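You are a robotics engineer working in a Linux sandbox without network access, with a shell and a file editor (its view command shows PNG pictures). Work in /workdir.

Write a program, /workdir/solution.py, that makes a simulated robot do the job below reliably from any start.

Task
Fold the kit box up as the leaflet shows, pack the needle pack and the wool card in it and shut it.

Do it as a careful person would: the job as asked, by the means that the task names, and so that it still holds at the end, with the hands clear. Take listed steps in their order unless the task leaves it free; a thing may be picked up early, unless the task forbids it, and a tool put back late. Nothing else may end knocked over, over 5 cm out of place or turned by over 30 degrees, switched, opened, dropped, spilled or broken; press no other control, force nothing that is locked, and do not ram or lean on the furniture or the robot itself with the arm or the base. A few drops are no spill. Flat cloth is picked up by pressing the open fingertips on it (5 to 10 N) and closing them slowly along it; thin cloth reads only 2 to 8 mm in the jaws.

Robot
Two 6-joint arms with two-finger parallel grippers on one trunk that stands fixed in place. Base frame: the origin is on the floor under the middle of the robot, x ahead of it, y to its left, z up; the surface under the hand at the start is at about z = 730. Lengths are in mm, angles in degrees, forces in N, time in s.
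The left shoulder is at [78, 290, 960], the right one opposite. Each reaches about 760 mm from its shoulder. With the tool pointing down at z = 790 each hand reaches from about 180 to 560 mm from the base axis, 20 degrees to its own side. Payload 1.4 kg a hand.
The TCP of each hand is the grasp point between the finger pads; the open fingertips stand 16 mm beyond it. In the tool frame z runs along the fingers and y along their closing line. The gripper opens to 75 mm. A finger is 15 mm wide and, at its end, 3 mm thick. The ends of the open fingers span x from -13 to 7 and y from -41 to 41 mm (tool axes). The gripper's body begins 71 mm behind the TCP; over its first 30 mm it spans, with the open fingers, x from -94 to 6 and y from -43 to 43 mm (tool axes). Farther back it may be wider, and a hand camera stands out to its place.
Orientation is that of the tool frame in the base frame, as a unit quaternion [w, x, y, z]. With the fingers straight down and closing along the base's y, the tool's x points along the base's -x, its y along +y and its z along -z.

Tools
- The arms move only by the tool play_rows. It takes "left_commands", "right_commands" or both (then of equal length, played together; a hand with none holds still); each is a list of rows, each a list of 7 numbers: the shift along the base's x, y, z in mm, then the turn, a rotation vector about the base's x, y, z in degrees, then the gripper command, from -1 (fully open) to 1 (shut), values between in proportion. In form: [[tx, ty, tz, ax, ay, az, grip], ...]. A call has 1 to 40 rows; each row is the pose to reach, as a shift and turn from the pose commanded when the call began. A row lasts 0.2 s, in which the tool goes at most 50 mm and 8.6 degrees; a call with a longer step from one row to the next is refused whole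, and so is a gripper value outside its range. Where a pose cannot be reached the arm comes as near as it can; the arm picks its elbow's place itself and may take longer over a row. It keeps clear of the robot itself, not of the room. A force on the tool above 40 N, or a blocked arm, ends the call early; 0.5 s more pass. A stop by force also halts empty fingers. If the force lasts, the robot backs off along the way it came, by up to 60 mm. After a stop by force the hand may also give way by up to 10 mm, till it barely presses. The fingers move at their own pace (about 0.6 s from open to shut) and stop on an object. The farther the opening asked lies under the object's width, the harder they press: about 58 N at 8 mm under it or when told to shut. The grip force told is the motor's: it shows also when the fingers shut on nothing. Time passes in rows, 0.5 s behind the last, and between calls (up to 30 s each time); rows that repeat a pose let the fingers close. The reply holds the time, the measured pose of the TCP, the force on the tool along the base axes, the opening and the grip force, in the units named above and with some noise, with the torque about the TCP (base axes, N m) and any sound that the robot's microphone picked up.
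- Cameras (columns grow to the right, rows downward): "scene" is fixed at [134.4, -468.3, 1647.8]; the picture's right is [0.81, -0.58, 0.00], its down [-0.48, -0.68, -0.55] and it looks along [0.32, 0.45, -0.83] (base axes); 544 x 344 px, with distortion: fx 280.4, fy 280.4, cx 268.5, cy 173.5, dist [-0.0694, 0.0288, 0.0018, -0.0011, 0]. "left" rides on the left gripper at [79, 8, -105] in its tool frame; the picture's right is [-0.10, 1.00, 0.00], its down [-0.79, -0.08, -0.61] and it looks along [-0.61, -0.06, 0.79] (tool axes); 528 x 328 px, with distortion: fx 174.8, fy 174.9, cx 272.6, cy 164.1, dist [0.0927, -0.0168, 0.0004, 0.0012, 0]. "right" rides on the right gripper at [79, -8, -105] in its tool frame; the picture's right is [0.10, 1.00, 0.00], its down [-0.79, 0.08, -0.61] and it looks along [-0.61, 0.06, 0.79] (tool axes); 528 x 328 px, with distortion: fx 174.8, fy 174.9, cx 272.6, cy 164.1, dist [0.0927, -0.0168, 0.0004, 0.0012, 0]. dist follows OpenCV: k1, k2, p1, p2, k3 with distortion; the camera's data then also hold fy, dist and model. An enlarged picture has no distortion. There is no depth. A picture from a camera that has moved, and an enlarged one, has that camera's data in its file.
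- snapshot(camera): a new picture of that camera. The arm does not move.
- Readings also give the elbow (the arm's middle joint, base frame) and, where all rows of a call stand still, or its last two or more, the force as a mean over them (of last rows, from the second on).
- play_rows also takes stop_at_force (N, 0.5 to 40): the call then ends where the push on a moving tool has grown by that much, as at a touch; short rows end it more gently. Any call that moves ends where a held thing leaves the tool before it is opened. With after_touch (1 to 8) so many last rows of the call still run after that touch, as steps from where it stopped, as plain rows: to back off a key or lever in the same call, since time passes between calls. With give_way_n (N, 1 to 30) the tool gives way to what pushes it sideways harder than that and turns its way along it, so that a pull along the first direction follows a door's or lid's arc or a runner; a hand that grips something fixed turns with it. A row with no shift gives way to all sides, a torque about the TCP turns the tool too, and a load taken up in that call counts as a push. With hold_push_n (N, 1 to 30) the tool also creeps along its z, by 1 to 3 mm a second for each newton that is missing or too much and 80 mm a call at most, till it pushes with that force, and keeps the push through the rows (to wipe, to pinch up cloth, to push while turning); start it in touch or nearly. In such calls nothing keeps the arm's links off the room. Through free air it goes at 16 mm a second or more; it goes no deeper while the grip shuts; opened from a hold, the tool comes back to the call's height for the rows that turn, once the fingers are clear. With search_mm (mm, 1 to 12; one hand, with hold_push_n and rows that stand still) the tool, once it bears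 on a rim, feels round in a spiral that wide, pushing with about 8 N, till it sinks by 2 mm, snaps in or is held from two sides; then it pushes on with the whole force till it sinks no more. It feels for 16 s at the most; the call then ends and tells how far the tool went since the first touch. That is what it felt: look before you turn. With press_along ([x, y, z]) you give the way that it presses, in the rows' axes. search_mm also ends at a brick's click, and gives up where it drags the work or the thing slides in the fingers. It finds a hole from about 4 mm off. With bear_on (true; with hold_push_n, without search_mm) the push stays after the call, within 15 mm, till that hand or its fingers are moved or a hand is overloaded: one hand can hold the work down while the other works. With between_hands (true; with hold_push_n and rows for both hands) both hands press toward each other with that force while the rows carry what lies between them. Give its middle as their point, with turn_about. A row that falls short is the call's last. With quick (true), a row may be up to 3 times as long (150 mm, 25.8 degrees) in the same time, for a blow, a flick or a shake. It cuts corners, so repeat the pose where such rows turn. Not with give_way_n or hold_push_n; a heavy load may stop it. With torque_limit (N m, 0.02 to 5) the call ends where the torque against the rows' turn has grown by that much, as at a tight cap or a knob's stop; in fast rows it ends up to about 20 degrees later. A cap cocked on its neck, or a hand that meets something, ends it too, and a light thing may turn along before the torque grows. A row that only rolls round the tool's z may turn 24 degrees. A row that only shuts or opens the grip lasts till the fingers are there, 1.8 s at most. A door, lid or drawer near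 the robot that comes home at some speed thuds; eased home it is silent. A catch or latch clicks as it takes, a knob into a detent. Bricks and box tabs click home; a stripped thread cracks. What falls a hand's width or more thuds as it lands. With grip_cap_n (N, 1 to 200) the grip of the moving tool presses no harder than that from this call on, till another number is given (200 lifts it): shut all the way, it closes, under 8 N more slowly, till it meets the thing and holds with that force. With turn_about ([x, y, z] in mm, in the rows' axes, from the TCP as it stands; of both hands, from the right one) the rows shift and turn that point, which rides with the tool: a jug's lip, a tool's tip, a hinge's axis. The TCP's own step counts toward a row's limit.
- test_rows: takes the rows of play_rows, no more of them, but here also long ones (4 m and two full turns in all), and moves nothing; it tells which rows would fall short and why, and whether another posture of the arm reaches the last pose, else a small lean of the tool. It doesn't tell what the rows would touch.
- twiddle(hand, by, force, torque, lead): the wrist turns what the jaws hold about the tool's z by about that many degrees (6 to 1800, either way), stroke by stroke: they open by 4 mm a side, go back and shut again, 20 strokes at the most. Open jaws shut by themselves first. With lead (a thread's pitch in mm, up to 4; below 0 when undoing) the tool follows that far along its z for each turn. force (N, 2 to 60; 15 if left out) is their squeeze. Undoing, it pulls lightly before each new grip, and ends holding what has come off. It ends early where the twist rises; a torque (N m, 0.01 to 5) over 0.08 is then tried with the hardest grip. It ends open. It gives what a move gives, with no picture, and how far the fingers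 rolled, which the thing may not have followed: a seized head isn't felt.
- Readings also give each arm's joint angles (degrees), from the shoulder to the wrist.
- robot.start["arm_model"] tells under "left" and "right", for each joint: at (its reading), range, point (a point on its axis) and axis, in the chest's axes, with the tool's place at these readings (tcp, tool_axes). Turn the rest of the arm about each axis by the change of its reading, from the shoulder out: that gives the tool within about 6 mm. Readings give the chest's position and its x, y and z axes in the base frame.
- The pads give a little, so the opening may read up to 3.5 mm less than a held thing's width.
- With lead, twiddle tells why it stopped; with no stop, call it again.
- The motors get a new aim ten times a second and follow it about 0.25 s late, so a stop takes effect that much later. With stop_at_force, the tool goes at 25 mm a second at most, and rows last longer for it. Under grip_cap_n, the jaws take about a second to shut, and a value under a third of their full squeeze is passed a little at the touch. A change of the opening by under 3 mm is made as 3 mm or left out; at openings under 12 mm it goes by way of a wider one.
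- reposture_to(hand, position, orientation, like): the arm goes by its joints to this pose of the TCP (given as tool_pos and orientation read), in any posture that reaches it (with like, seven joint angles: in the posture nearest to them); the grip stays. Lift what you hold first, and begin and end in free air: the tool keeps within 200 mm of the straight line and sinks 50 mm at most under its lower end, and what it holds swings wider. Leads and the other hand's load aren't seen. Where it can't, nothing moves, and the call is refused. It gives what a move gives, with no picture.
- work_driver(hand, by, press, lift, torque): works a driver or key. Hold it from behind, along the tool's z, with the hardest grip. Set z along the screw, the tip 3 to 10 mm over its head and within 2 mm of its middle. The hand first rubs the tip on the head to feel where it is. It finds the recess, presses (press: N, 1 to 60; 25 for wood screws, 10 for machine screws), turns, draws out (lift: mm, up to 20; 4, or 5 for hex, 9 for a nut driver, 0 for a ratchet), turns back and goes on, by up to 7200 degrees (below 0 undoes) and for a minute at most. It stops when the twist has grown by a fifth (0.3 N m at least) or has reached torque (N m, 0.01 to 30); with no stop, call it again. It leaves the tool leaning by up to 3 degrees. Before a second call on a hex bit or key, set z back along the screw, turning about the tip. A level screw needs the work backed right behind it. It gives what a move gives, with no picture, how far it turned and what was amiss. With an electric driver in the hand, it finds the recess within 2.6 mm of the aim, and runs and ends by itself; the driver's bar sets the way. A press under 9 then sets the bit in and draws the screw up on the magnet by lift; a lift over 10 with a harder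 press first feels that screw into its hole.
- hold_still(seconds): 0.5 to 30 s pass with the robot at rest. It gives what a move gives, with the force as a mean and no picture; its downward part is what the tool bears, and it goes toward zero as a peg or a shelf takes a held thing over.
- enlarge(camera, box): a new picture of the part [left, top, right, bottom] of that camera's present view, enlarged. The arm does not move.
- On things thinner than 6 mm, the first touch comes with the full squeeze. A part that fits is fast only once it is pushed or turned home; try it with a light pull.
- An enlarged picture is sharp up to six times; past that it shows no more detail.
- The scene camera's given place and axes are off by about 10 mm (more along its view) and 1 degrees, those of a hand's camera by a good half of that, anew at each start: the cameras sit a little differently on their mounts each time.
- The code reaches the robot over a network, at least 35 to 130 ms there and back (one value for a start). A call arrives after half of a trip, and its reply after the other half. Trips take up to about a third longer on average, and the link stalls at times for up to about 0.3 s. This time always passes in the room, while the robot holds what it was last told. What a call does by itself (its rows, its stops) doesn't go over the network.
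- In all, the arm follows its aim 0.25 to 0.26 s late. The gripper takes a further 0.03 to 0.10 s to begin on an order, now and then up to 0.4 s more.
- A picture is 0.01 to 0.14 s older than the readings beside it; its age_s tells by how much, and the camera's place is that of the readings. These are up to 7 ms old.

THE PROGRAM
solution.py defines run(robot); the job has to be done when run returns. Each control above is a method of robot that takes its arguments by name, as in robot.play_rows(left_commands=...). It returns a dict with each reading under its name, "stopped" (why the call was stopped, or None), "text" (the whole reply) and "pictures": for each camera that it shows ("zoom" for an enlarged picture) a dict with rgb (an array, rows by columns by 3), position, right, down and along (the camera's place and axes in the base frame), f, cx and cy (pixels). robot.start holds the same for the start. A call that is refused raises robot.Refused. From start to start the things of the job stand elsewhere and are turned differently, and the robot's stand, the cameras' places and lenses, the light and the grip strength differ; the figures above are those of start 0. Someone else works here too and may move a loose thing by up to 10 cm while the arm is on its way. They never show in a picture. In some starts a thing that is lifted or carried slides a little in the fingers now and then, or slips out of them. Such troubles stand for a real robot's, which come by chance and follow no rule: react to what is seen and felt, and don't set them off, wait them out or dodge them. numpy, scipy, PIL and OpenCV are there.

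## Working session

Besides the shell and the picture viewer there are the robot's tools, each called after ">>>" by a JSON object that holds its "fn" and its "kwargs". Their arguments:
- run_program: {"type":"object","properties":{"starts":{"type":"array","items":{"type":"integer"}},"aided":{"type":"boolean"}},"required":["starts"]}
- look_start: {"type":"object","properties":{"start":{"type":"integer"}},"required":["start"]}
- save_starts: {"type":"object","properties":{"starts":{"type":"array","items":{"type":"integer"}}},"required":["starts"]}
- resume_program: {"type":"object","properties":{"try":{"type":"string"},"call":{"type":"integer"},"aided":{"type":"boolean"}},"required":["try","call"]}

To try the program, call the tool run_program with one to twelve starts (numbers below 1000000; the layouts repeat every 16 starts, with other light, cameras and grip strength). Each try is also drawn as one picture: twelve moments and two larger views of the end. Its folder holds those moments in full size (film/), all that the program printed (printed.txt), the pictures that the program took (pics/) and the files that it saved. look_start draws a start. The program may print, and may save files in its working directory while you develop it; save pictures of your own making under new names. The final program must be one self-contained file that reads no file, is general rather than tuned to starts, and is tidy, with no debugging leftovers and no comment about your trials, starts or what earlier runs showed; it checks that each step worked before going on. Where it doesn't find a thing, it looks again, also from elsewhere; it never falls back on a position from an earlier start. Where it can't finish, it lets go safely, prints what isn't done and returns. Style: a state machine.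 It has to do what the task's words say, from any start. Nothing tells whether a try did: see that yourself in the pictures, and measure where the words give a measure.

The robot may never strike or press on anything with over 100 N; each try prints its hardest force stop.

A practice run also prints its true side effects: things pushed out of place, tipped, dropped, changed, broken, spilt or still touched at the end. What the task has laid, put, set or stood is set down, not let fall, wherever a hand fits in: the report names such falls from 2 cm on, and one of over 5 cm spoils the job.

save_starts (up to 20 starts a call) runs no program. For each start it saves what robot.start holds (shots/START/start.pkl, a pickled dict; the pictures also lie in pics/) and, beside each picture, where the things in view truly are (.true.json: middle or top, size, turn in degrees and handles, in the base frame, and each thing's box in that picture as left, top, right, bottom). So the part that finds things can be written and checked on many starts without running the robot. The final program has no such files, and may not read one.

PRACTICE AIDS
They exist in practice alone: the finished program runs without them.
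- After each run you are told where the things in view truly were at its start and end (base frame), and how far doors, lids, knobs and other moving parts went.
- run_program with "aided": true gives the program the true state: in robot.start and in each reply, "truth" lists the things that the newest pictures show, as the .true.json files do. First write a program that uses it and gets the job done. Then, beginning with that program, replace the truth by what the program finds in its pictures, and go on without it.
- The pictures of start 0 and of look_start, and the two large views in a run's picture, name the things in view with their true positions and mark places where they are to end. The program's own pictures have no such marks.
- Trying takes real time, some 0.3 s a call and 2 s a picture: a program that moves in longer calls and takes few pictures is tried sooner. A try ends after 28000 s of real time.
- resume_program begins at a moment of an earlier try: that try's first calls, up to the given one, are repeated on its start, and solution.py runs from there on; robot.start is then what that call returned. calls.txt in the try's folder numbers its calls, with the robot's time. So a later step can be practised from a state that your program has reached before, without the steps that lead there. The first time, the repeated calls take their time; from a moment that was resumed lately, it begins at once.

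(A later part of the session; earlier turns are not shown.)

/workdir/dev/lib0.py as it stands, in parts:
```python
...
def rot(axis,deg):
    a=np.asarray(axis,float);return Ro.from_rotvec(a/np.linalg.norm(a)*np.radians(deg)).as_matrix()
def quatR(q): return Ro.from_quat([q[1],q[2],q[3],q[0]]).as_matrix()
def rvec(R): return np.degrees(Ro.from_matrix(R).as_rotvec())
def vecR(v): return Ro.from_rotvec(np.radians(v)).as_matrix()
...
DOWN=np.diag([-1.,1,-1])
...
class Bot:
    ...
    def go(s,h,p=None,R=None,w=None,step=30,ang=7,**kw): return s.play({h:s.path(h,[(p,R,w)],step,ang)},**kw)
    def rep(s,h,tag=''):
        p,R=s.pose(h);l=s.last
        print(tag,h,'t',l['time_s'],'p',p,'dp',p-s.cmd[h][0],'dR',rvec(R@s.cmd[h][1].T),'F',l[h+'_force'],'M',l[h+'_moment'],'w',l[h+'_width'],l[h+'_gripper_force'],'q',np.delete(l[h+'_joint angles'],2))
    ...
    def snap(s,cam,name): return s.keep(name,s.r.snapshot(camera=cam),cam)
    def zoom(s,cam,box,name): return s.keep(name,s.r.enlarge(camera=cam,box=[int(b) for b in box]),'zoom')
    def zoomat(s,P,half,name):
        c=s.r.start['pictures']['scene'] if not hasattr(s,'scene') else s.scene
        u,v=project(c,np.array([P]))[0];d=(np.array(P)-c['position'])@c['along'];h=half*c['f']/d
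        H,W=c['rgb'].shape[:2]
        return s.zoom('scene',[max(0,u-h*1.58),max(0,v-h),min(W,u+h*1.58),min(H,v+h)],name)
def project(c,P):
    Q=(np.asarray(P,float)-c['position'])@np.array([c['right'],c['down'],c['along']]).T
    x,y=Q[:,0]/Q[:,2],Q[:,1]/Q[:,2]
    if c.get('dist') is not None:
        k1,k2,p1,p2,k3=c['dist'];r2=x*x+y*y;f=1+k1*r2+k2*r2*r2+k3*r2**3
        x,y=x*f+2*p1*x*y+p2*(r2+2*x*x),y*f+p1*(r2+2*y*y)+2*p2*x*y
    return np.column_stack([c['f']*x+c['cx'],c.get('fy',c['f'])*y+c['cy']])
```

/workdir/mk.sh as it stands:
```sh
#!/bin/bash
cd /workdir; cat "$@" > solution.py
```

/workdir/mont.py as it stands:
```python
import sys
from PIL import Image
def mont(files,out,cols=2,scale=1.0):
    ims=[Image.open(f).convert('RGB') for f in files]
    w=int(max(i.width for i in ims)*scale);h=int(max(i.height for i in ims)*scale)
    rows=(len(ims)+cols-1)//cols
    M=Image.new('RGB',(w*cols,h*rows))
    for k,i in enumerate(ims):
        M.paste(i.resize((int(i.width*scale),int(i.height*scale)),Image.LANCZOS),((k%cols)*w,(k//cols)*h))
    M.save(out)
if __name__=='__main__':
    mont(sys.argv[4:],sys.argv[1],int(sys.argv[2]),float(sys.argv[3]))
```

View /workdir/v/a.png

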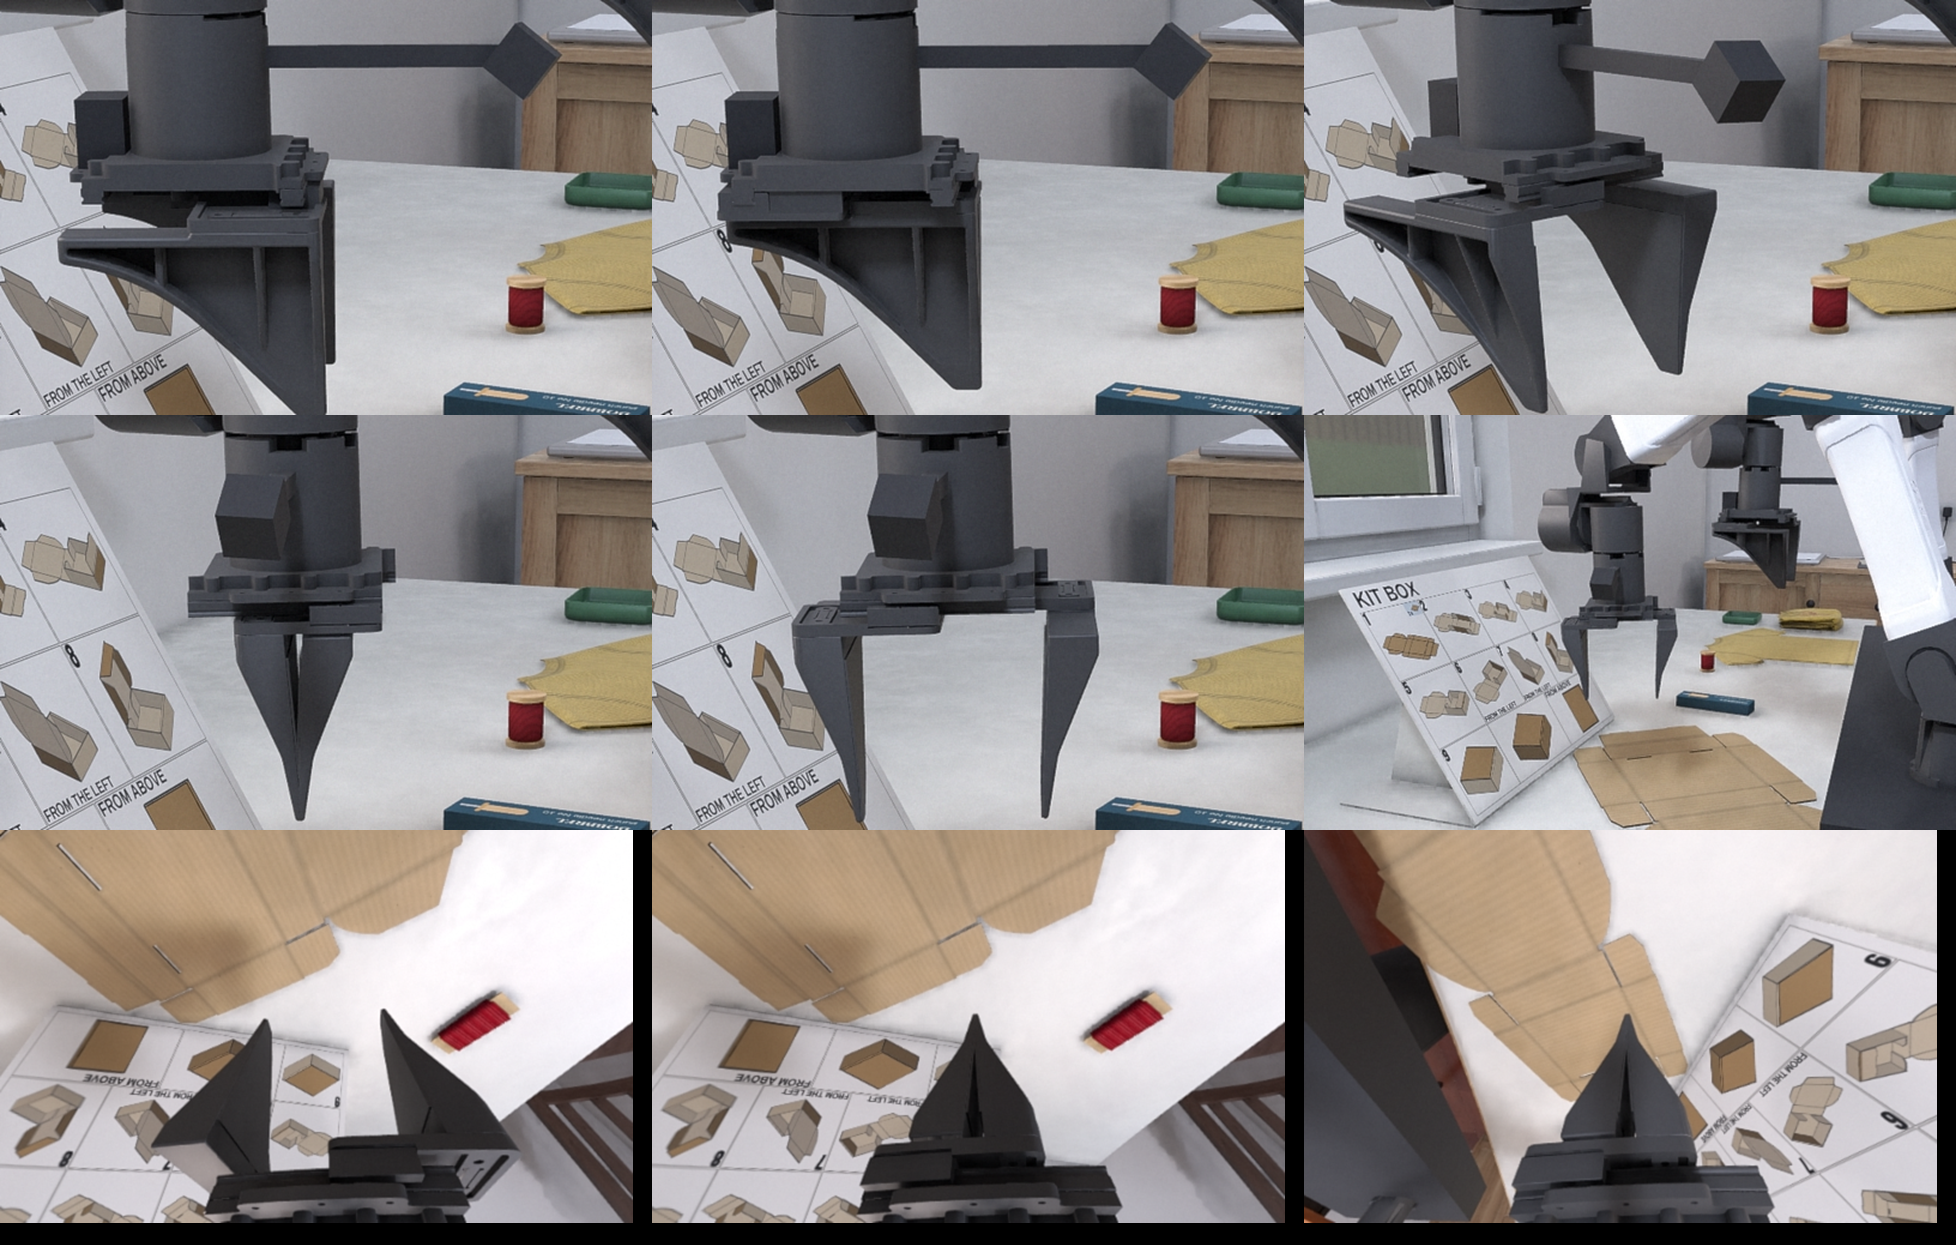

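```bash
cd /workdir; cat > dev/kin.py <<'E'
LIM=np.array([[-148,173],[-88,118],[2,175],[-88,88],[2,178],[-118,118]],float)
L1,L2,A2,L3=264.,252.24,13.76,73.5
WT=np.array([-44.,0,-166.5])
def base_of(h): return np.array([60.,300. if h=='left' else -300.,960.])
def fk(h,q,links=False):
    s=-1 if h=='left' else 1
    a=np.radians(s*q[0]);e=np.array([np.cos(a),np.sin(a),0]);n=np.cross(Z,e)
    d=lambda t:e*np.sin(np.radians(t))+Z*np.cos(np.radians(t))
    S=base_of(h)+20*e;E=S+L1*d(q[1]);J=E+L2*d(q[1]+q[2]-A2);t=q[1]+q[2]+q[3]
    W=J+L3*d(t);a5=d(t-90)
    R=np.column_stack([-a5,n,d(t)])
    R=rot(a5,-s*(q[4]-90))@R@rot(Z,s*q[5])
    p=W-R@WT
    return (p,R,S,E,J,W) if links else (p,R)
def ik(h,p,R):
    s=-1 if h=='left' else 1
    W=p+R@WT;B=base_of(h);a=np.arctan2(W[1]-B[1],W[0]-B[0]);e=np.array([np.cos(a),np.sin(a),0]);n=np.cross(Z,e)
    z=R[:,2];t=np.degrees(np.arctan2(z@e,z[2]))%360
    d=lambda t:e*np.sin(np.radians(t))+Z*np.cos(np.radians(t))
    J=W-L3*d(t)-(B+20*e);r,zz=J@e,J[2];D=np.hypot(r,zz)
    c=(D*D-L1*L1-L2*L2)/(2*L1*L2);b=np.degrees(np.arccos(np.clip(c,-1,1)))
    q2=np.degrees(np.arctan2(r,zz)-np.arctan2(L2*np.sin(np.radians(b)),L1+L2*np.cos(np.radians(b))));q3=b+A2
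    a5=d(t-90);b5=np.degrees(np.arctan2(np.cross(d(t),z)@a5,d(t)@z))
    R5=rot(a5,b5)@np.column_stack([-a5,n,d(t)]);M=R5.T@R
    q=np.array([s*np.degrees(a),q2,q3,t-q2-q3,90-s*b5,s*np.degrees(np.arctan2(M[1,0],M[0,0]))])
    return q,L1+L2-D
def margin(h,p,R):
    q,sl=ik(h,p,R);return min(np.min(q-LIM[:,0]),np.min(LIM[:,1]-q),sl)
E
cat > t.py <<'E'
exec(open('dev/lib0.py').read());exec(open('dev/kin.py').read())
for i in range(4):
    d=pickle.load(open(f'shots/{i}/start.pkl','rb'))
    for h in['left','right']:
        q=np.delete(d[h+'_joint angles'],2);p,R=fk(h,q);R2=quatR(d[h+'_orientation'])
        print(h,p-d[h+'_tool_pos'],rvec(R@R2.T),ik(h,p,R)[0]-q)
d=pickle.load(open(f'shots/0/start.pkl','rb'))
for h in['left','right']:
  m=d['arm_model'][h]
  for k in range(3):
    q=np.array(m['at'])+np.random.uniform(-30,30,7);q[2]=0
    p=np.array(m['tcp']);R=np.array(m['tool_axes']).T
    for j in [6,5,4,3,1,0]:
        Q=rot(m['axis'][j],q[j]-m['at'][j]);p=Q@(p-m['point'][j])+m['point'][j];R=Q@R
    p2,R2=fk(h,np.delete(q,2));print(h,p+[0,0,960]-p2,rvec(R@R2.T),ik(h,p2,R2)[0]-np.delete(q,2))
E
python3 t.py
cat > dev/e2.py <<'E'
def run(robot):
    b=Bot(robot)
    b.go('right',[250,-400,990])
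    k=0
    for dx in(-80,80):
        for dy in(-100,60,220):
            b.zoomat([375+dx,128+dy,733],95,f'z{k}');k+=1
    b.zoomat([375,190,733],190,f'zall')
    k=0
    for h,P,yaw in [('left',[330,150,860],0),('left',[330,100,800],-45),('left',[400,150,790],-90),('left',[300,200,850],45)]:
        b.go(h,P,rot(Z,yaw)@DOWN,75);b.go(h);b.rep(h);r=b.snap(h,f'h{k}');k+=1
    print(r['text'])
    r=b.zoom('left',[0,0,528,328],'hz');print(r['text'],{k:v for k,v in r['pictures']['zoom'].items() if k!='rgb'})
    r=b.zoom('left',[140,60,400,224],'hz2');print(r['text'],{k:v for k,v in r['pictures']['zoom'].items() if k!='rgb'})
    b.go('left',[300,450,950],DOWN)
    for h,P,yaw in [('right',[330,50,860],0),('right',[330,50,800],45),('right',[380,50,790],90),('right',[300,50,850],-20)]:
        b.go(h,P,rot(Z,yaw)@DOWN,75);b.go(h);b.rep(h);r=b.snap(h,f'h{k}');k+=1
E
./mk.sh dev/lib0.py dev/kin.py dev/e2.py
```

```text
left [ 0.1 -0.2  0.6] [-0.1  0.   0. ] [ 0.  0. -0.  0.  0.  0.]
right [0.1 0.1 0.6] [0. 0. 0.] [-0. -0.  0.  0.  0. -0.]
left [ 0.3 -0.3  0.7] [-0.1 -0.1  0. ] [-0. -0.  0. -0.  0. -0.]
right [ 0.3 -0.4  0.3] [-0.1 -0.   0. ] [ 0.  0. -0.  0.  0.  0.]
left [-0.2  0.1  0.2] [ 0.1  0.1 -0. ] [ 0.  0. -0.  0.  0.  0.]
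right [0.2 0.4 0.2] [ 0.  -0.1  0. ] [-0.  0. -0.  0.  0. -0.]
left [0.1 0.1 0.4] [0. 0. 0.] [ 0. -0.  0.  0.  0.  0.]
right [0.4 0.2 0.2] [ 0.  -0.1  0. ] [0. 0. 0. 0. 0. 0.]
left [-0.3 -0.1 -0.2] [ 0. -0.  0.] [ 0.  0.  0. -0.  0. -0.]
left [ 0.   0.  -0.3] [-0. -0.  0.] [-0. -0.  0.  0.  0.  0.]
left [-0.1 -0.  -0.3] [-0. -0.  0.] [-0.  0.  0. -0.  0. -0.]
right [ 0.   0.1 -0.3] [-0. -0.  0.] [ 0. -0.  0. -0.  0. -0.]
right [ 0.1  0.  -0.2] [-0. -0.  0.] [ 0. -0.  0. -0.  0. -0.]
right [-0.  -0.  -0.2] [-0. -0.  0.] [-0.  0. -0. -0.  0. -0.]
```

>>> {"fn": "run_program", "kwargs": {"starts": [6], "aided": true}}

```text
start 6: the program ran to its end; ended at 38 s after 35 calls; force stops 0; side effects: none; picture: runs/004_start6/film.png
truly, at the start (base frame, mm): kit box middle [375.0, 128.0, 731.0], turned -3.0 degrees; needle pack middle [472.0, -206.0, 740.0], turned -117.0 degrees; kit box inside top [375.0, 130.0, 733.0], turned -3.0 degrees; wool card middle [490.0, 497.0, 739.0], turned -166.0 degrees; kit box left front ear middle [258.0, 31.0, 731.0], turned to -0.0 degrees (shut 90.0, open 0.0); kit box inner wall middle [367.0, -31.0, 731.0], turned to -0.0 degrees (shut 90.0, open 0.0); kit box wall top middle [369.0, -3.0, 731.0], turned to -0.0 degrees (shut 90.0, open 0.0); kit box front wall middle [370.0, 26.0, 731.0], turned to -0.0 degrees (shut 90.0, open 0.0); kit box left side middle [263.0, 134.0, 731.0], turned to -0.0 degrees (shut 90.0, open 0.0); kit box left lid wing middle [283.0, 335.0, 731.0], turned to 0.0 degrees (shut 90.0, open 0.0); kit box right front ear middle [482.0, 21.0, 731.0], turned to -0.0 degrees (shut 90.0, open 0.0); kit box lid flap middle [389.0, 420.0, 731.0], turned to 0.0 degrees (shut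 90.0, open 0.0); kit box right side middle [487.0, 123.0, 731.0], turned to -0.0 degrees (shut 90.0, open 0.0); kit box lid middle [384.0, 327.0, 731.0], turned to 0.0 degrees (shut 90.0, open 0.0); kit box left back ear middle [268.0, 235.0, 731.0], turned to 0.0 degrees (shut 90.0, open 0.0); kit box back wall middle [380.0, 230.0, 731.0], turned to -0.0 degrees (shut 90.0, open 0.0)
truly, at the end (base frame, mm): kit box middle [375.0, 128.0, 731.0], turned -3.0 degrees; needle pack middle [472.0, -206.0, 740.0], turned -117.0 degrees; kit box inside top [375.0, 130.0, 733.0], turned -3.0 degrees; wool card middle [490.0, 497.0, 739.0], turned -166.0 degrees; kit box left front ear middle [258.0, 31.0, 731.0], turned to -0.0 degrees (shut 90.0, open 0.0); kit box front wall middle [370.0, 26.0, 731.0], turned to -0.0 degrees (shut 90.0, open 0.0); kit box wall top middle [369.0, -3.0, 731.0], turned to -0.0 degrees (shut 90.0, open 0.0); kit box left side middle [263.0, 134.0, 731.0], turned to -0.0 degrees (shut 90.0, open 0.0); kit box inner wall middle [367.0, -31.0, 731.0], turned to -0.0 degrees (shut 90.0, open 0.0); kit box right front ear middle [482.0, 21.0, 731.0], turned to -0.0 degrees (shut 90.0, open 0.0); kit box left back ear middle [268.0, 235.0, 731.0], turned to 0.0 degrees (shut 90.0, open 0.0); kit box back wall middle [380.0, 230.0, 731.0], turned to -0.0 degrees (shut 90.0, open 0.0); kit box right side middle [487.0, 123.0, 731.0], turned to -0.0 degrees (shut 90.0, open 0.0); kit box lid flap middle [389.0, 420.0, 731.0], turned to 0.0 degrees (shut 90.0, open 0.0); kit box left lid wing middle [283.0, 335.0, 731.0], turned to 0.0 degrees (shut 90.0, open 0.0); kit box lid middle [384.0, 327.0, 731.0], turned to 0.0 degrees (shut 90.0, open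 0.0)
truly, parts that move: kit box left front ear turns from 90 (shut) to 0 (open) degrees: -0 at the start, -0 to -0 on the way, -0 at the end; kit box inner wall turns from 90 (shut) to 0 (open) degrees: -0 at the start, -0 to -0 on the way, -0 at the end; kit box wall top turns from 90 (shut) to 0 (open) degrees: -0 at the start, -0 to -0 on the way, -0 at the end; kit box front wall turns from 90 (shut) to 0 (open) degrees: -0 at the start, -0 to -0 on the way, -0 at the end; kit box left side turns from 90 (shut) to 0 (open) degrees: -0 at the start, -0 to -0 on the way, -0 at the end; kit box left lid wing turns from 90 (shut) to 0 (open) degrees: 0 at the start, 0 to 0 on the way, 0 at the end; kit box right front ear turns from 90 (shut) to 0 (open) degrees: -0 at the start, -0 to -0 on the way, -0 at the end; kit box lid flap turns from 90 (shut) to 0 (open) degrees: 0 at the start, 0 to 0 on the way, 0 at the end
 left t 8.5 p [325.  152.  862.2] dp [-5.   2.   2.2] dR [-0.3  0.6 -0.1] F [-0.9, 1.1, -0.1] M [-0.02, 0.04, 0.0] w 75.0 0.1 q [ 25.3  21.  107.1  52.3  89.5  25.3]
 left t 11.5 p [326.5 102.  801.9] dp [-3.5  2.   1.9] dR [-0.1  0.3  0.7] F [-1.4, 0.7, 0.2] M [0.02, 0.0, 0.01] w 75.0 0.1 q [ 37.4  33.4 103.6  43.1  89.7  -7. ]
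 left t 14.4 p [397.6 149.1 791. ] dp [-2.4 -0.9  1. ] dR [-0.1  0.1  0.3] F [-1.3, 1.0, 0.0] M [-0.04, 0.0, 0.03] w 75.0 0.0 q [ 29.9  37.2 100.   42.8  89.9 -59.8]
 left t 19.9 p [302.2 199.2 849.8] dp [ 2.2 -0.8 -0.2] dR [-0.2 -0.2 -0.6] F [1.3, -0.7, -0.4] M [-0.05, -0.02, 0.01] w 75.0 0.1 q [ 14.3  10.  124.8  45.1  89.9  58.7]
taken
1.06 times; it has an f, cx and cy of its own {'position': array([239.1, 148.1, 955. ]), 'right': array([-0.6,  0.8, -0. ]), 'down': array([0.6, 0.5, 0.6]), 'along': array([ 0.5,  0.4, -0.8]), 'f': 186.0, 'cx': 264.9, 'cy': 164.3, 'age_s': 0.031}
2.05 times; it has an f, cx and cy of its own {'position': array([239.1, 148.1, 955. ]), 'right': array([-0.6,  0.8, -0. ]), 'down': array([0.6, 0.5, 0.6]), 'along': array([ 0.5,  0.4, -0.8]), 'f': 358.0, 'cx': 269.3, 'cy': 207.0, 'age_s': 0.035}
 right t 27.4 p [331.5  48.  862.7] dp [ 1.5 -2.   2.7] dR [ 0.7 -0.2 -0. ] F [-0.8, -1.8, -0.5] M [0.02, -0.03, 0.02] w 75.0 0.0 q [47.7 48.3 63.  68.2 89.7 47.7]
 right t 30.3 p [331.9  52.  806. ] dp [1.9 2.  6. ] dR [ 0.8 -0.4 -0.8] F [-0.1, 0.2, 0.5] M [0.0, 0.0, -0.01] w 75.0 0.1 q [51.5 56.2 61.3 61.5 89.8  7.3]
 right t 33.2 p [378.9  52.  793.8] dp [-1.1  2.   3.8] dR [ 0.4 -0.2 -0. ] F [-1.0, -2.4, -0.7] M [0.02, 0.02, -0.01] w 75.0 0.0 q [ 51.1  64.3  48.6  66.7  89.9 -38.9]
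 right t 37.9 p [299.4  49.4 846.1] dp [-0.6 -0.6 -3.9] dR [-0.5  0.6  0.7] F [1.6, 1.6, 0.1] M [0.01, 0.07, 0.03] w 75.0 0.1 q [50.  42.2 77.5 60.9 89.9 69.4]
```

```bash
cd /workdir; cat > t.py <<'E'
exec(open('dev/lib0.py').read())
D='runs/004_start6/'
c0=np.array([375,128,733.]);R=rot(Z,-2.7);S=4
us=np.arange(-160,160,1/S);vs=np.arange(-205,330,1/S)
U,V=np.meshgrid(us,vs,indexing='ij');P=np.stack([U,V,0*U],-1).reshape(-1,3)@R.T+c0
acc=np.zeros(U.shape+(3,));w=np.zeros(U.shape)
for k in range(6):
    c=pickle.load(open(D+f'z{k}.pkl','rb'))['pic'];uv=project(c,P).reshape(U.shape+(2,)).astype('f4')
    im=cv2.remap(c['rgb'],uv[...,0],uv[...,1],cv2.INTER_CUBIC);H,W=c['rgb'].shape[:2]
    m=np.clip(np.minimum(np.minimum(uv[...,0],W-1-uv[...,0]),np.minimum(uv[...,1],H-1-uv[...,1])),0,None)**2
    acc+=im*m[...,None];w+=m
im=(acc/np.maximum(w,1e-9)[...,None]).astype('u1');Image.fromarray(im).save('v/rect.png')
E
python3 t.py; cd runs/004_start6;  python3 ../../mont.py ../../v/a.png 3 1.2 h?.png hz2.png
```

```text
(no output)
```

View /workdir/v/rect.png

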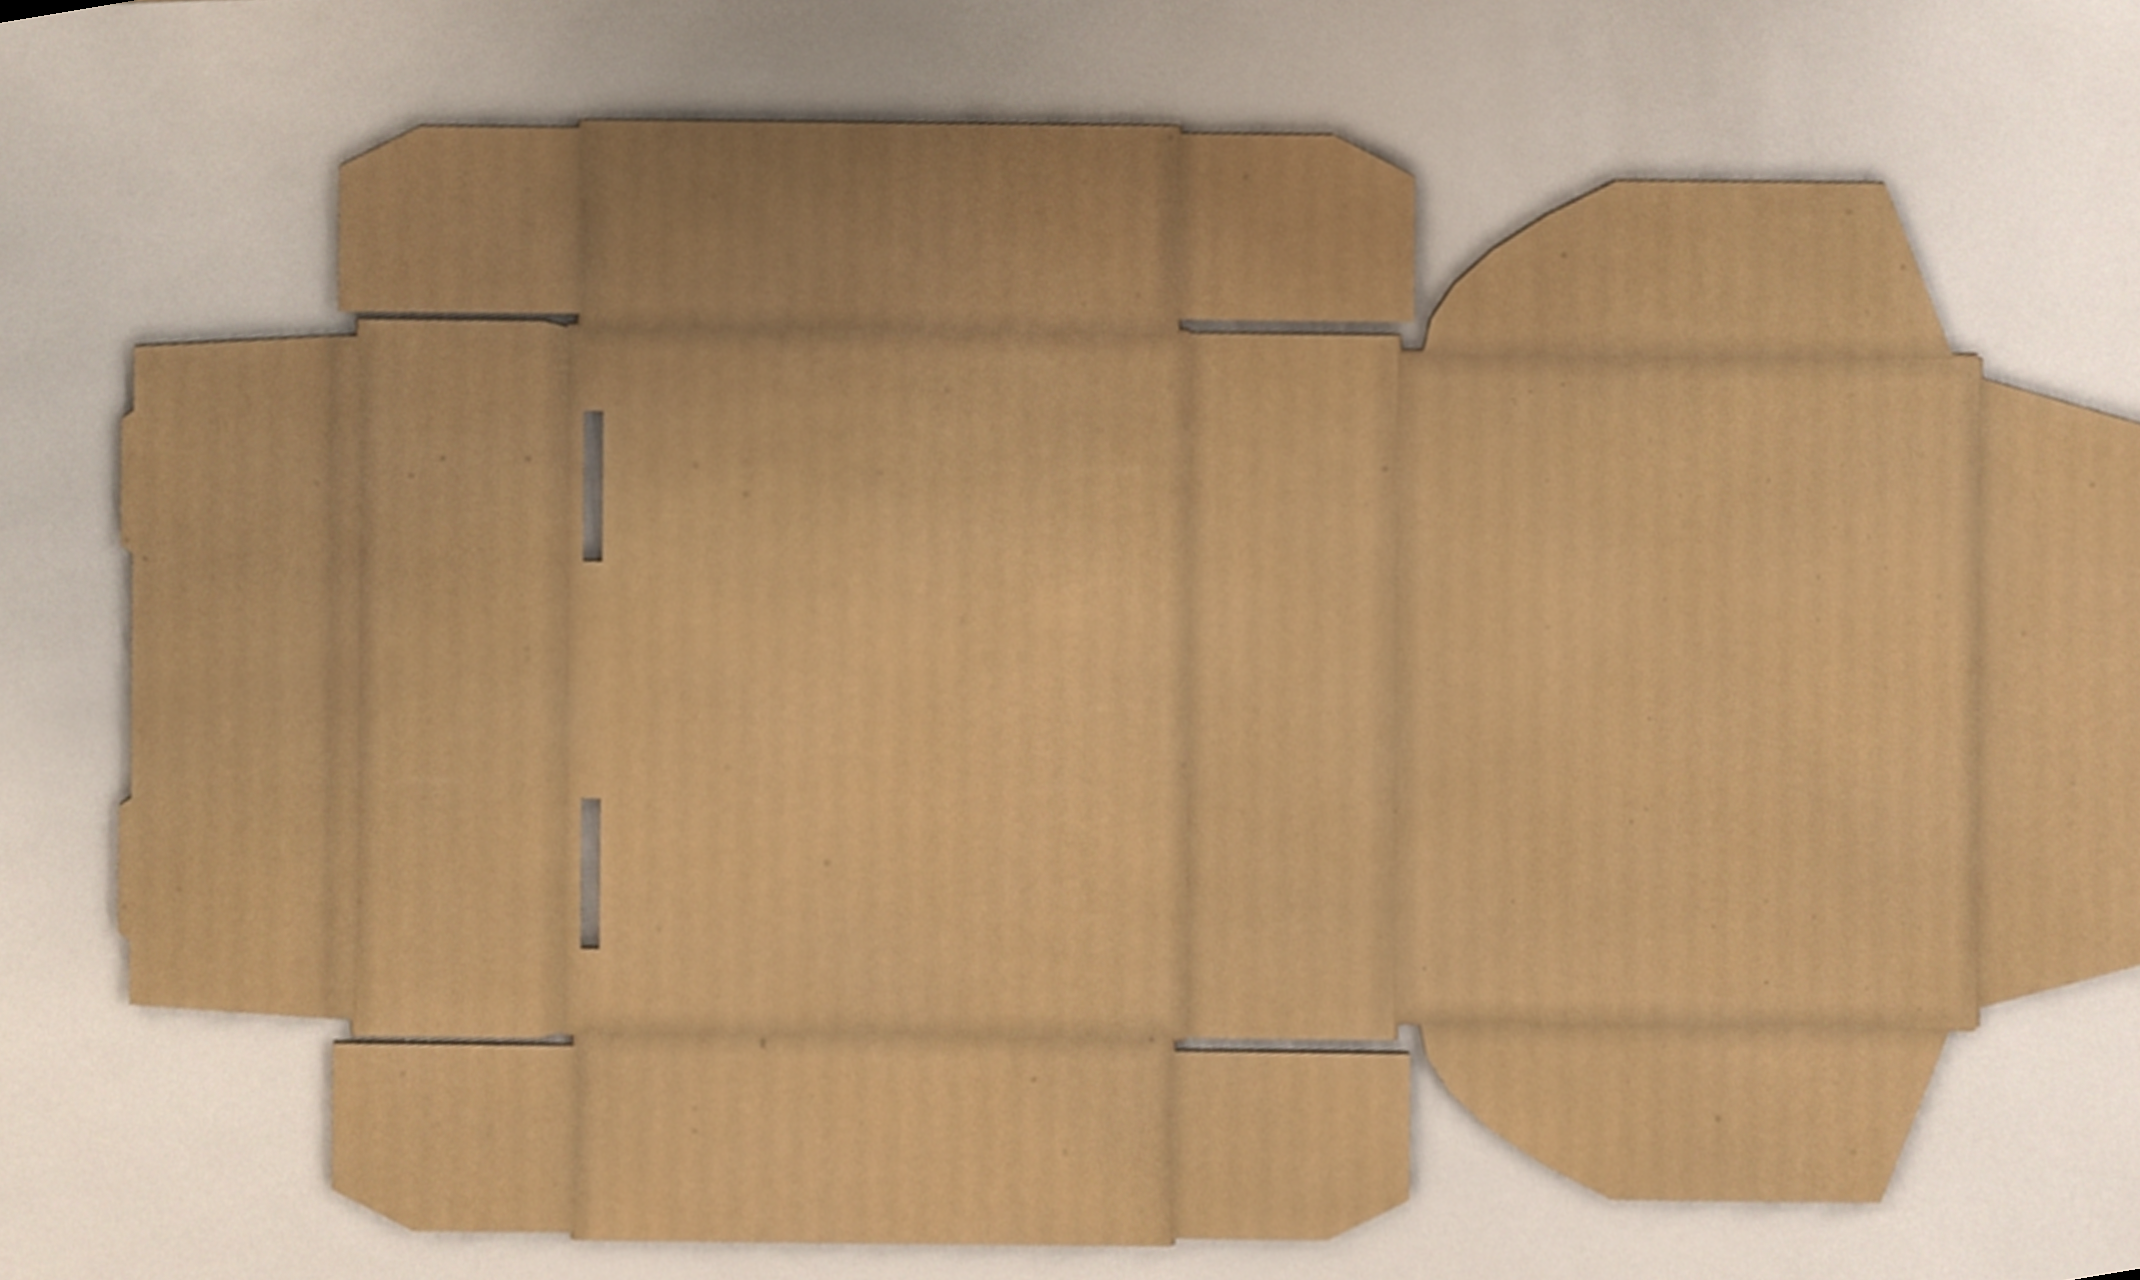

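View /workdir/v/a.png

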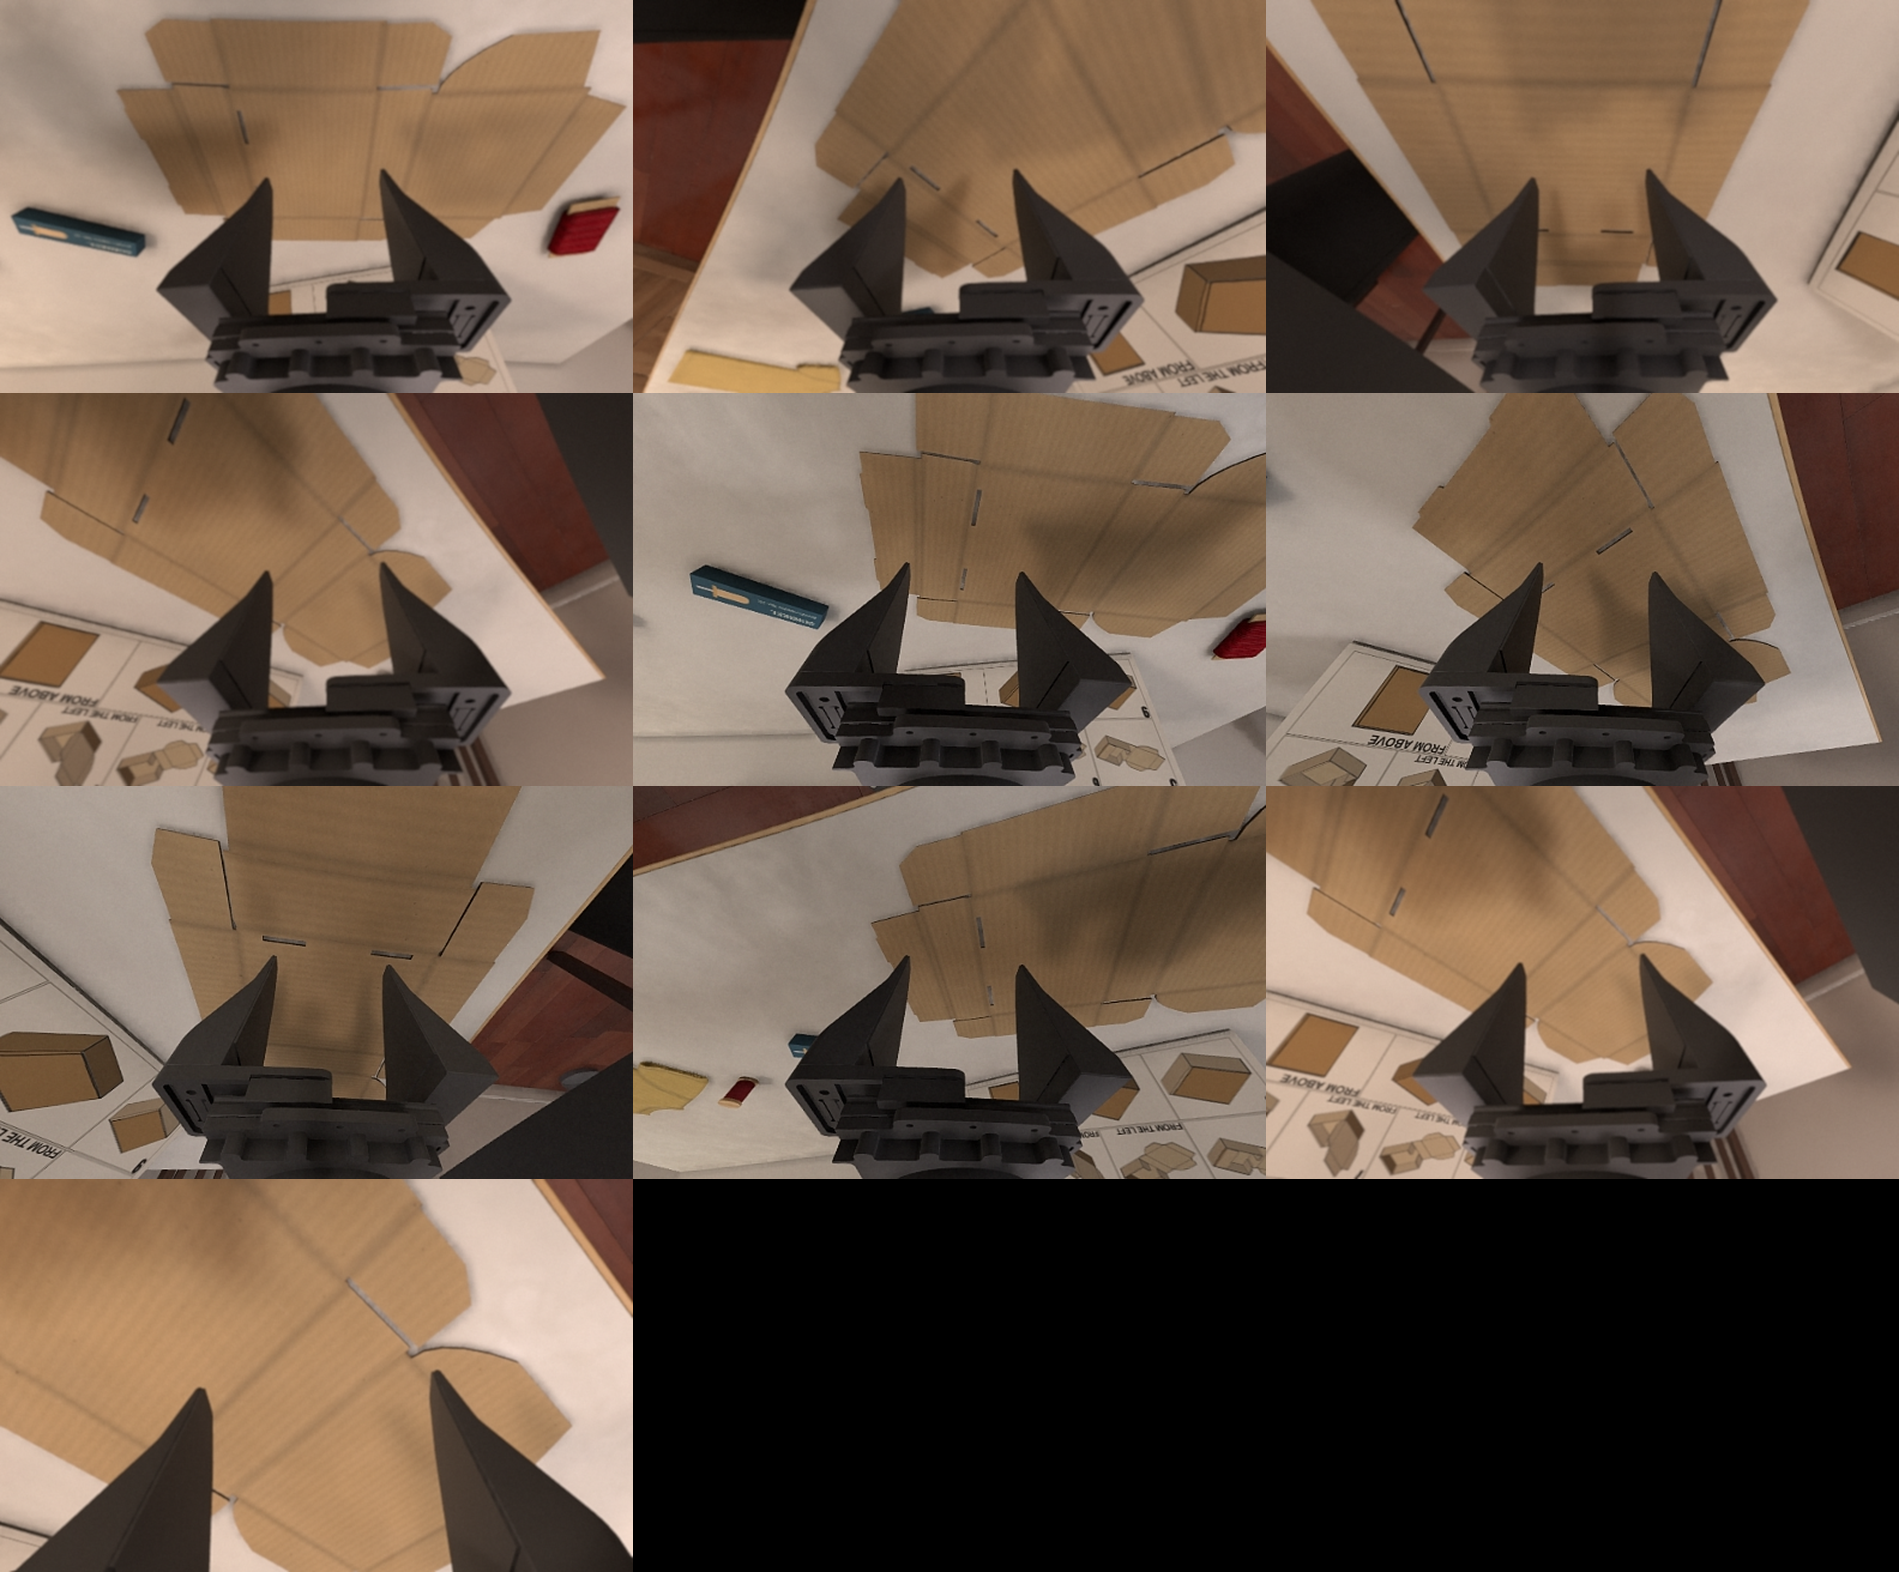

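```bash
cd /workdir; cat > t.py <<'E'
exec(open('dev/lib0.py').read())
src=np.array([(580,121),(1180,127),(572,1238),(1174,1245),(357,319),(354,1036),(1400,335),(1397,1039),(1980,355),(1977,1030)],float)
dst=np.array([(-137.5,-73.3),(-137.5,73.3),(137.5,-73.3),(137.5,73.3),(-88.2,-127.5),(88.2,-127.5),(-86.5,127.5),(86.5,127.5),(-83,270.5),(83,270.5)])
H,_=cv2.findHomography(src,dst)
f=lambda p:cv2.perspectiveTransform(np.array([p],float),H)[0]
print(f(src)-dst)
for n,p in dict(inner=[(134,347),(130,1003),(133,410),(122,416),(120,544),(132,554),(132,797),(120,804),(118,933),(130,941),(357,334),(350,1019)],
 fear=[(338,310),(340,163),(417,127),(580,127),(578,313),(333,1041),(331,1189),(413,1230),(572,1232),(573,1043)],
 bear=[(1180,320),(1413,320),(1414,177),(1333,134),(1180,131),(1176,1050),(1410,1053),(1409,1198),(1330,1239),(1175,1238)],
 wing=[(1402,349),(1424,349),(1431,318),(1455,284),(1493,250),(1548,215),(1615,181),(1884,183),(1949,353),(1420,1025),(1428,1060),(1450,1092),(1488,1124),(1543,1162),(1610,1198),(1881,1202),(1947,1031)],
 flap=[(1982,378),(2140,423),(1980,1006),(2140,965)],slot=[(584,411),(603,411),(583,561),(602,561),(582,798),(601,798),(581,948),(600,948)],
 crease=[(566,500),(562,900),(1187,500),(1183,900),(800,330),(800,1034),(1700,355),(1700,1023),(333,700),(362,700)]).items(): print(n,f(p).round(1).tolist())
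E
python3 t.py
```

```text
[[ 0.2 -0.2]
 [ 0.1  0.2]
 [-0.3 -0.4]
 [ 0.2  0.2]
 [ 0.2 -0.1]
 [-0.1  0.3]
 [-0.2  0.2]
 [ 0.1  0.3]
 [-0.3 -0.2]
 [ 0.2 -0.3]]
inner [[-80.6, -182.0], [80.4, -181.9], [-65.1, -182.2], [-63.6, -184.8], [-32.2, -185.1], [-29.8, -182.2], [29.9, -181.8], [31.6, -184.7], [63.3, -184.9], [65.2, -182.0], [-84.4, -127.6], [83.9, -128.2]]
fear [[-90.2, -132.3], [-126.4, -132.0], [-135.4, -113.3], [-135.9, -73.4], [-90.1, -73.7], [89.3, -132.4], [125.6, -132.6], [135.5, -112.5], [135.7, -73.7], [89.3, -73.8]]
bear [[-89.9, 73.7], [-90.5, 130.9], [-125.7, 131.0], [-136.1, 111.0], [-136.4, 73.5], [89.8, 73.7], [90.0, 131.0], [125.7, 131.0], [135.9, 111.7], [136.0, 73.7]]
wing [[-83.3, 128.2], [-83.3, 133.6], [-91.0, 135.3], [-99.4, 141.2], [-107.9, 150.5], [-116.7, 163.9], [-125.3, 180.3], [-125.5, 246.5], [-83.7, 262.7], [83.1, 133.5], [91.7, 135.5], [99.6, 140.9], [107.3, 150.3], [116.6, 163.8], [125.3, 180.3], [125.7, 246.8], [83.5, 262.9]]
flap [[-77.6, 270.8], [-66.9, 309.8], [77.3, 271.0], [66.8, 310.3]]
slot [[-66.0, -72.0], [-66.0, -67.4], [-29.1, -72.1], [-29.1, -67.4], [29.1, -71.9], [29.1, -67.3], [66.0, -72.0], [65.9, -67.3]]
crease [[-44.1, -76.3], [54.2, -76.7], [-45.6, 75.7], [52.9, 75.2], [-86.5, -19.3], [86.6, -18.3], [-82.6, 201.4], [82.1, 202.2], [5.6, -132.9], [5.6, -125.8]]
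```

```bash
cd /workdir; cat > dev/model0.py <<'E'
T=3.0;TABLE=730.
def _m(p): return [(-u,v) for u,v in p][::-1]
_side=[(86.5,-73.4),(137.5,-73.4),(137.5,73.4),(86.5,73.4)]
_fe=[(89.8,-132.3),(126,-132.3),(135.7,-113),(135.7,-73.4),(89.8,-73.4)]
_be=[(90,73.4),(136,73.4),(136,111.3),(125.7,131),(90,131)]
_wg=[(82,133.5),(83.3,133.5),(91.3,135.4),(99.5,141),(107.6,150.4),(116.6,163.8),(125.3,180.3),(125.6,246.6),(82,263.4)]
PANELS={ # name: parent, pivot, axis, outline
 'floor':(None,(0,0),(1,0),[(-86.5,-76.5),(86.5,-76.5),(86.5,76.5),(-86.5,76.5)]),
 'left side':('floor',(-86.5,0),(0,1),_m(_side)),'right side':('floor',(86.5,0),(0,-1),_side),
 'left front ear':('left side',(0,-73.4),(-1,0),_m(_fe)),'right front ear':('right side',(0,-73.4),(-1,0),_fe),
 'left back ear':('left side',(0,73.4),(1,0),_m(_be)),'right back ear':('right side',(0,73.4),(1,0),_be),
 'front wall':('floor',(0,-76.5),(-1,0),[(-88.2,-127.5),(88.2,-127.5),(88.2,-76.5),(-88.2,-76.5)]),
 'wall top':('front wall',(0,-127.5),(-1,0),[(-84.2,-134.5),(84.2,-134.5),(84.2,-127.5),(-84.2,-127.5)]),
 'inner wall':('wall top',(0,-134.5),(-1,0),[(-80.5,-182),(-65,-182),(-63.5,-184.9),(-32,-184.9),(-30,-182),(30,-182),(32,-184.9),(63.5,-184.9),(65,-182),(80.5,-182),(83.8,-134.5),(-83.8,-134.5)]),
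 'back wall':('floor',(0,76.5),(1,0),[(-86.5,76.5),(86.5,76.5),(86.5,127.5),(-86.5,127.5)]),
 'lid':('back wall',(0,127.5),(1,0),[(-83.3,127.5),(83.3,127.5),(83.3,270.5),(-83.3,270.5)]),
 'left lid wing':('lid',(-82,0),(0,1),_m(_wg)),'right lid wing':('lid',(82,0),(0,-1),_wg),
 'lid flap':('lid',(0,270.5),(1,0),[(-77.4,270.5),(77.4,270.5),(66,312.5),(-66,312.5)])}
def frames(ang,R0=np.eye(3),t0=np.array([0,0,1.5])):
    F={}
    for n,(par,pv,ax,_) in PANELS.items():
        if par is None: F[n]=(R0,t0);continue
        R,t=F[par];Q=rot([*ax,0],ang.get(n,0));p=np.array([*pv,0.]);F[n]=(R@Q,t+R@(p-Q@p))
    return F
def flat_edges(step=4):
    P=[];N=[]
    polys=[np.array(v[3],np.float32) for v in PANELS.values()]
    for pl in polys:
        for a,b in zip(pl,np.roll(pl,-1,0)):
            L=np.linalg.norm(b-a)
            if L<6: continue
            d=(b-a)/L;n=np.array([d[1],-d[0]])
            for s in np.linspace(2,L-2,max(2,int(L/step))):
                p=a+d*s
                if any(cv2.pointPolygonTest(o,tuple(map(float,p+n*k)),False)>=0 for o in polys for k in(1,3,5,7)): continue
                P.append(p);N.append(n)
    return np.array(P),np.array(N)
def moved(c,x):
    Q=vecR(x[3:6]);d=dict(c);d['position']=c['position']+x[:3]
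    for k in('right','down','along'): d[k]=Q@c[k]
    return d
def fit_flat(c,R0,t0,x=None,ranges=(20,14,10,6,4,3,2,2),draw=None):
    from scipy.ndimage import map_coordinates
    im=cv2.GaussianBlur(c['rgb'].astype('f4'),(0,0),0.7)+3
    ch=(im[...,0]-im[...,2])/im.sum(2);lum=im.sum(2)/3
    P,N=flat_edges();H,W=ch.shape;x=np.zeros(6) if x is None else x.copy()
    N3=np.c_[N,0*N[:,0]]@R0.T;P3=np.c_[P,0*P[:,0]]@R0.T+t0
    facing=((c['position']-P3)*N3).sum(1)>0
    P3=P3+np.where(facing,-1.5,1.5)[:,None]*Z;D3=np.cross(Z,N3)
    for r in ranges:
        cc=moved(c,x);uv=project(cc,P3);d=project(cc,P3+D3)-uv;n=np.c_[d[:,1],-d[:,0]];n/=np.linalg.norm(n,axis=1)[:,None]
        n*=np.sign(((project(cc,P3+N3)-uv)*n).sum(1))[:,None]
        dep=(P3-cc['position'])@cc['along'];ok=(dep>0.4*np.linalg.norm(P3-cc['position'],axis=1))&(uv[:,0]>3)&(uv[:,0]<W-4)&(uv[:,1]>3)&(uv[:,1]<H-4)
        s=np.arange(-r-2,r+2.1,0.5);S=uv[:,None]+n[:,None]*s[None,:,None]
        v=map_coordinates(ch,[S[...,1],S[...,0]],order=1,mode='nearest');l=map_coordinates(lum,[S[...,1],S[...,0]],order=1,mode='nearest')
        g=v[:,:-4]-v[:,4:];g[(l[:,4:]<75)|(l[:,:-4]<40)]=0;s=s[2:-2];k=np.clip(g.argmax(1),1,len(s)-2);i=np.arange(len(k))
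        den=g[i,k-1]-2*g[i,k]+g[i,k+1];off=s[k]+0.25*(g[i,k-1]-g[i,k+1])/np.minimum(den,-1e-6)
        ok&=(g[i,k]>0.035)&(abs(off)<r+.5);tgt=uv+n*off[:,None]
        for it in range(4):
            f=lambda x:((project(moved(c,x),P3[ok])-tgt[ok])*n[ok]).sum(1)
            e=f(x);J=np.column_stack([(f(x+1e-3*np.eye(6)[j])-e)/1e-3 for j in range(6)]);w=1/(1+(e/max(0.5,r/4))**2)
            Lm=np.diag(1/np.array([10,10,10,4,4,4.])**2)
            x-=np.linalg.solve(J.T@(J*w[:,None])+Lm,J.T@(w*e)+Lm@x)
    if draw:
        o=cv2.resize(c['rgb'],None,fx=2,fy=2)
        for p in project(moved(c,x),P3[ok]): cv2.circle(o,tuple(int(a*2+.5) for a in p),1,(0,0,255),-1)
        Image.fromarray(o).save(draw)
    return x,np.median(abs(e)),ok.sum()
E
cat > t.py <<'E'
for f in['lib0','kin','model0']: exec(open(f'dev/{f}.py').read())
np.set_printoptions(precision=2)
D='runs/004_start6/'
for k in ['h0','h1','h2','h3','hz','hz2','h4','h5','h6','h7']:
    d=pickle.load(open(D+f'{k}.pkl','rb'));c=d['pic'];h='left' if k<'h4' or k[1]=='z' else 'right'
    x,e,n=fit_flat(c,rot(Z,-2.7),np.array([375,128,731.5]),draw=f'v/f{k}.png')
    p=np.array(d['last'][h+'_tool_pos']);R=quatR(d['last'][h+'_orientation'])
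    tip=p+16*R[:,2]
    dt=x[:3]+c['position']+vecR(x[3:])@(tip-c['position'])-tip
    print(k,x,round(e,2),n,'tip',dt,'rot tool',R.T@x[3:],'tip tool',R.T@dt)
E
python3 t.py; python3 mont.py v/a.png 2 0.8 v/fh[0246].png
```

```text
h0 [-0.35  2.58  1.66 -0.43  0.21  3.13] 0.26 302 tip [-0.5   5.98  1.41] rot tool [ 0.46  0.19 -3.12] tip tool [ 0.52  5.97 -1.44]
h1 [0.09 3.89 1.7  0.11 0.68 3.03] 0.21 152 tip [1.74 6.9  0.96] rot tool [ 0.41  0.55 -3.03] tip tool [ 3.58  6.15 -0.99]
h2 [0.57 4.77 1.86 0.28 1.36 2.88] 0.13 126 tip [1.62 5.06 1.62] rot tool [ 1.35  0.28 -2.88] tip tool [ 5.05  1.64 -1.63]
h3 [ 1.48 -0.03  1.36 -0.31 -0.18  2.98] 0.18 216 tip [-0.85  2.54  1.28] rot tool [ 0.35  0.07 -2.98] tip tool [-1.17  2.4  -1.29]
hz [ 1.26  0.07  1.36 -0.3  -0.25  2.94] 0.18 217 tip [-0.91  2.62  1.35] rot tool [ 0.39  0.02 -2.94] tip tool [-1.18  2.5  -1.36]
hz2 [ 1.9  -0.17  1.91 -0.4   0.01  2.73] 0.14 111 tip [-0.6   1.93  1.54] rot tool [ 0.28  0.27 -2.73] tip tool [-0.92  1.79 -1.54]
h4 [-4.57 -0.39 -4.02 -0.61 -1.73 -0.64] 0.25 237 tip [-0.84 -2.58 -1.67] rot tool [ 0.61 -1.74  0.62] tip tool [ 0.85 -2.6   1.63]
h5 [-1.5  -1.94 -2.17 -0.62 -1.23 -0.67] 0.17 242 tip [ 1.82 -3.87 -1.7 ] rot tool [ 1.32 -0.45  0.65] tip tool [ 1.42 -4.05  1.66]
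h6 [ 1.43  1.3   0.86 -0.95 -0.58 -0.39] 0.11 123 tip [ 3.2  -0.68 -0.53] rot tool [0.58 0.95 0.38] tip tool [ 0.69 -3.2   0.54]
h7 [-5.33 -0.44 -5.64 -0.79 -1.86 -0.73] 0.2 189 tip [-1.66 -3.1  -2.83] rot tool [ 0.13 -2.01  0.75] tip tool [ 0.52 -3.44  2.87]
```

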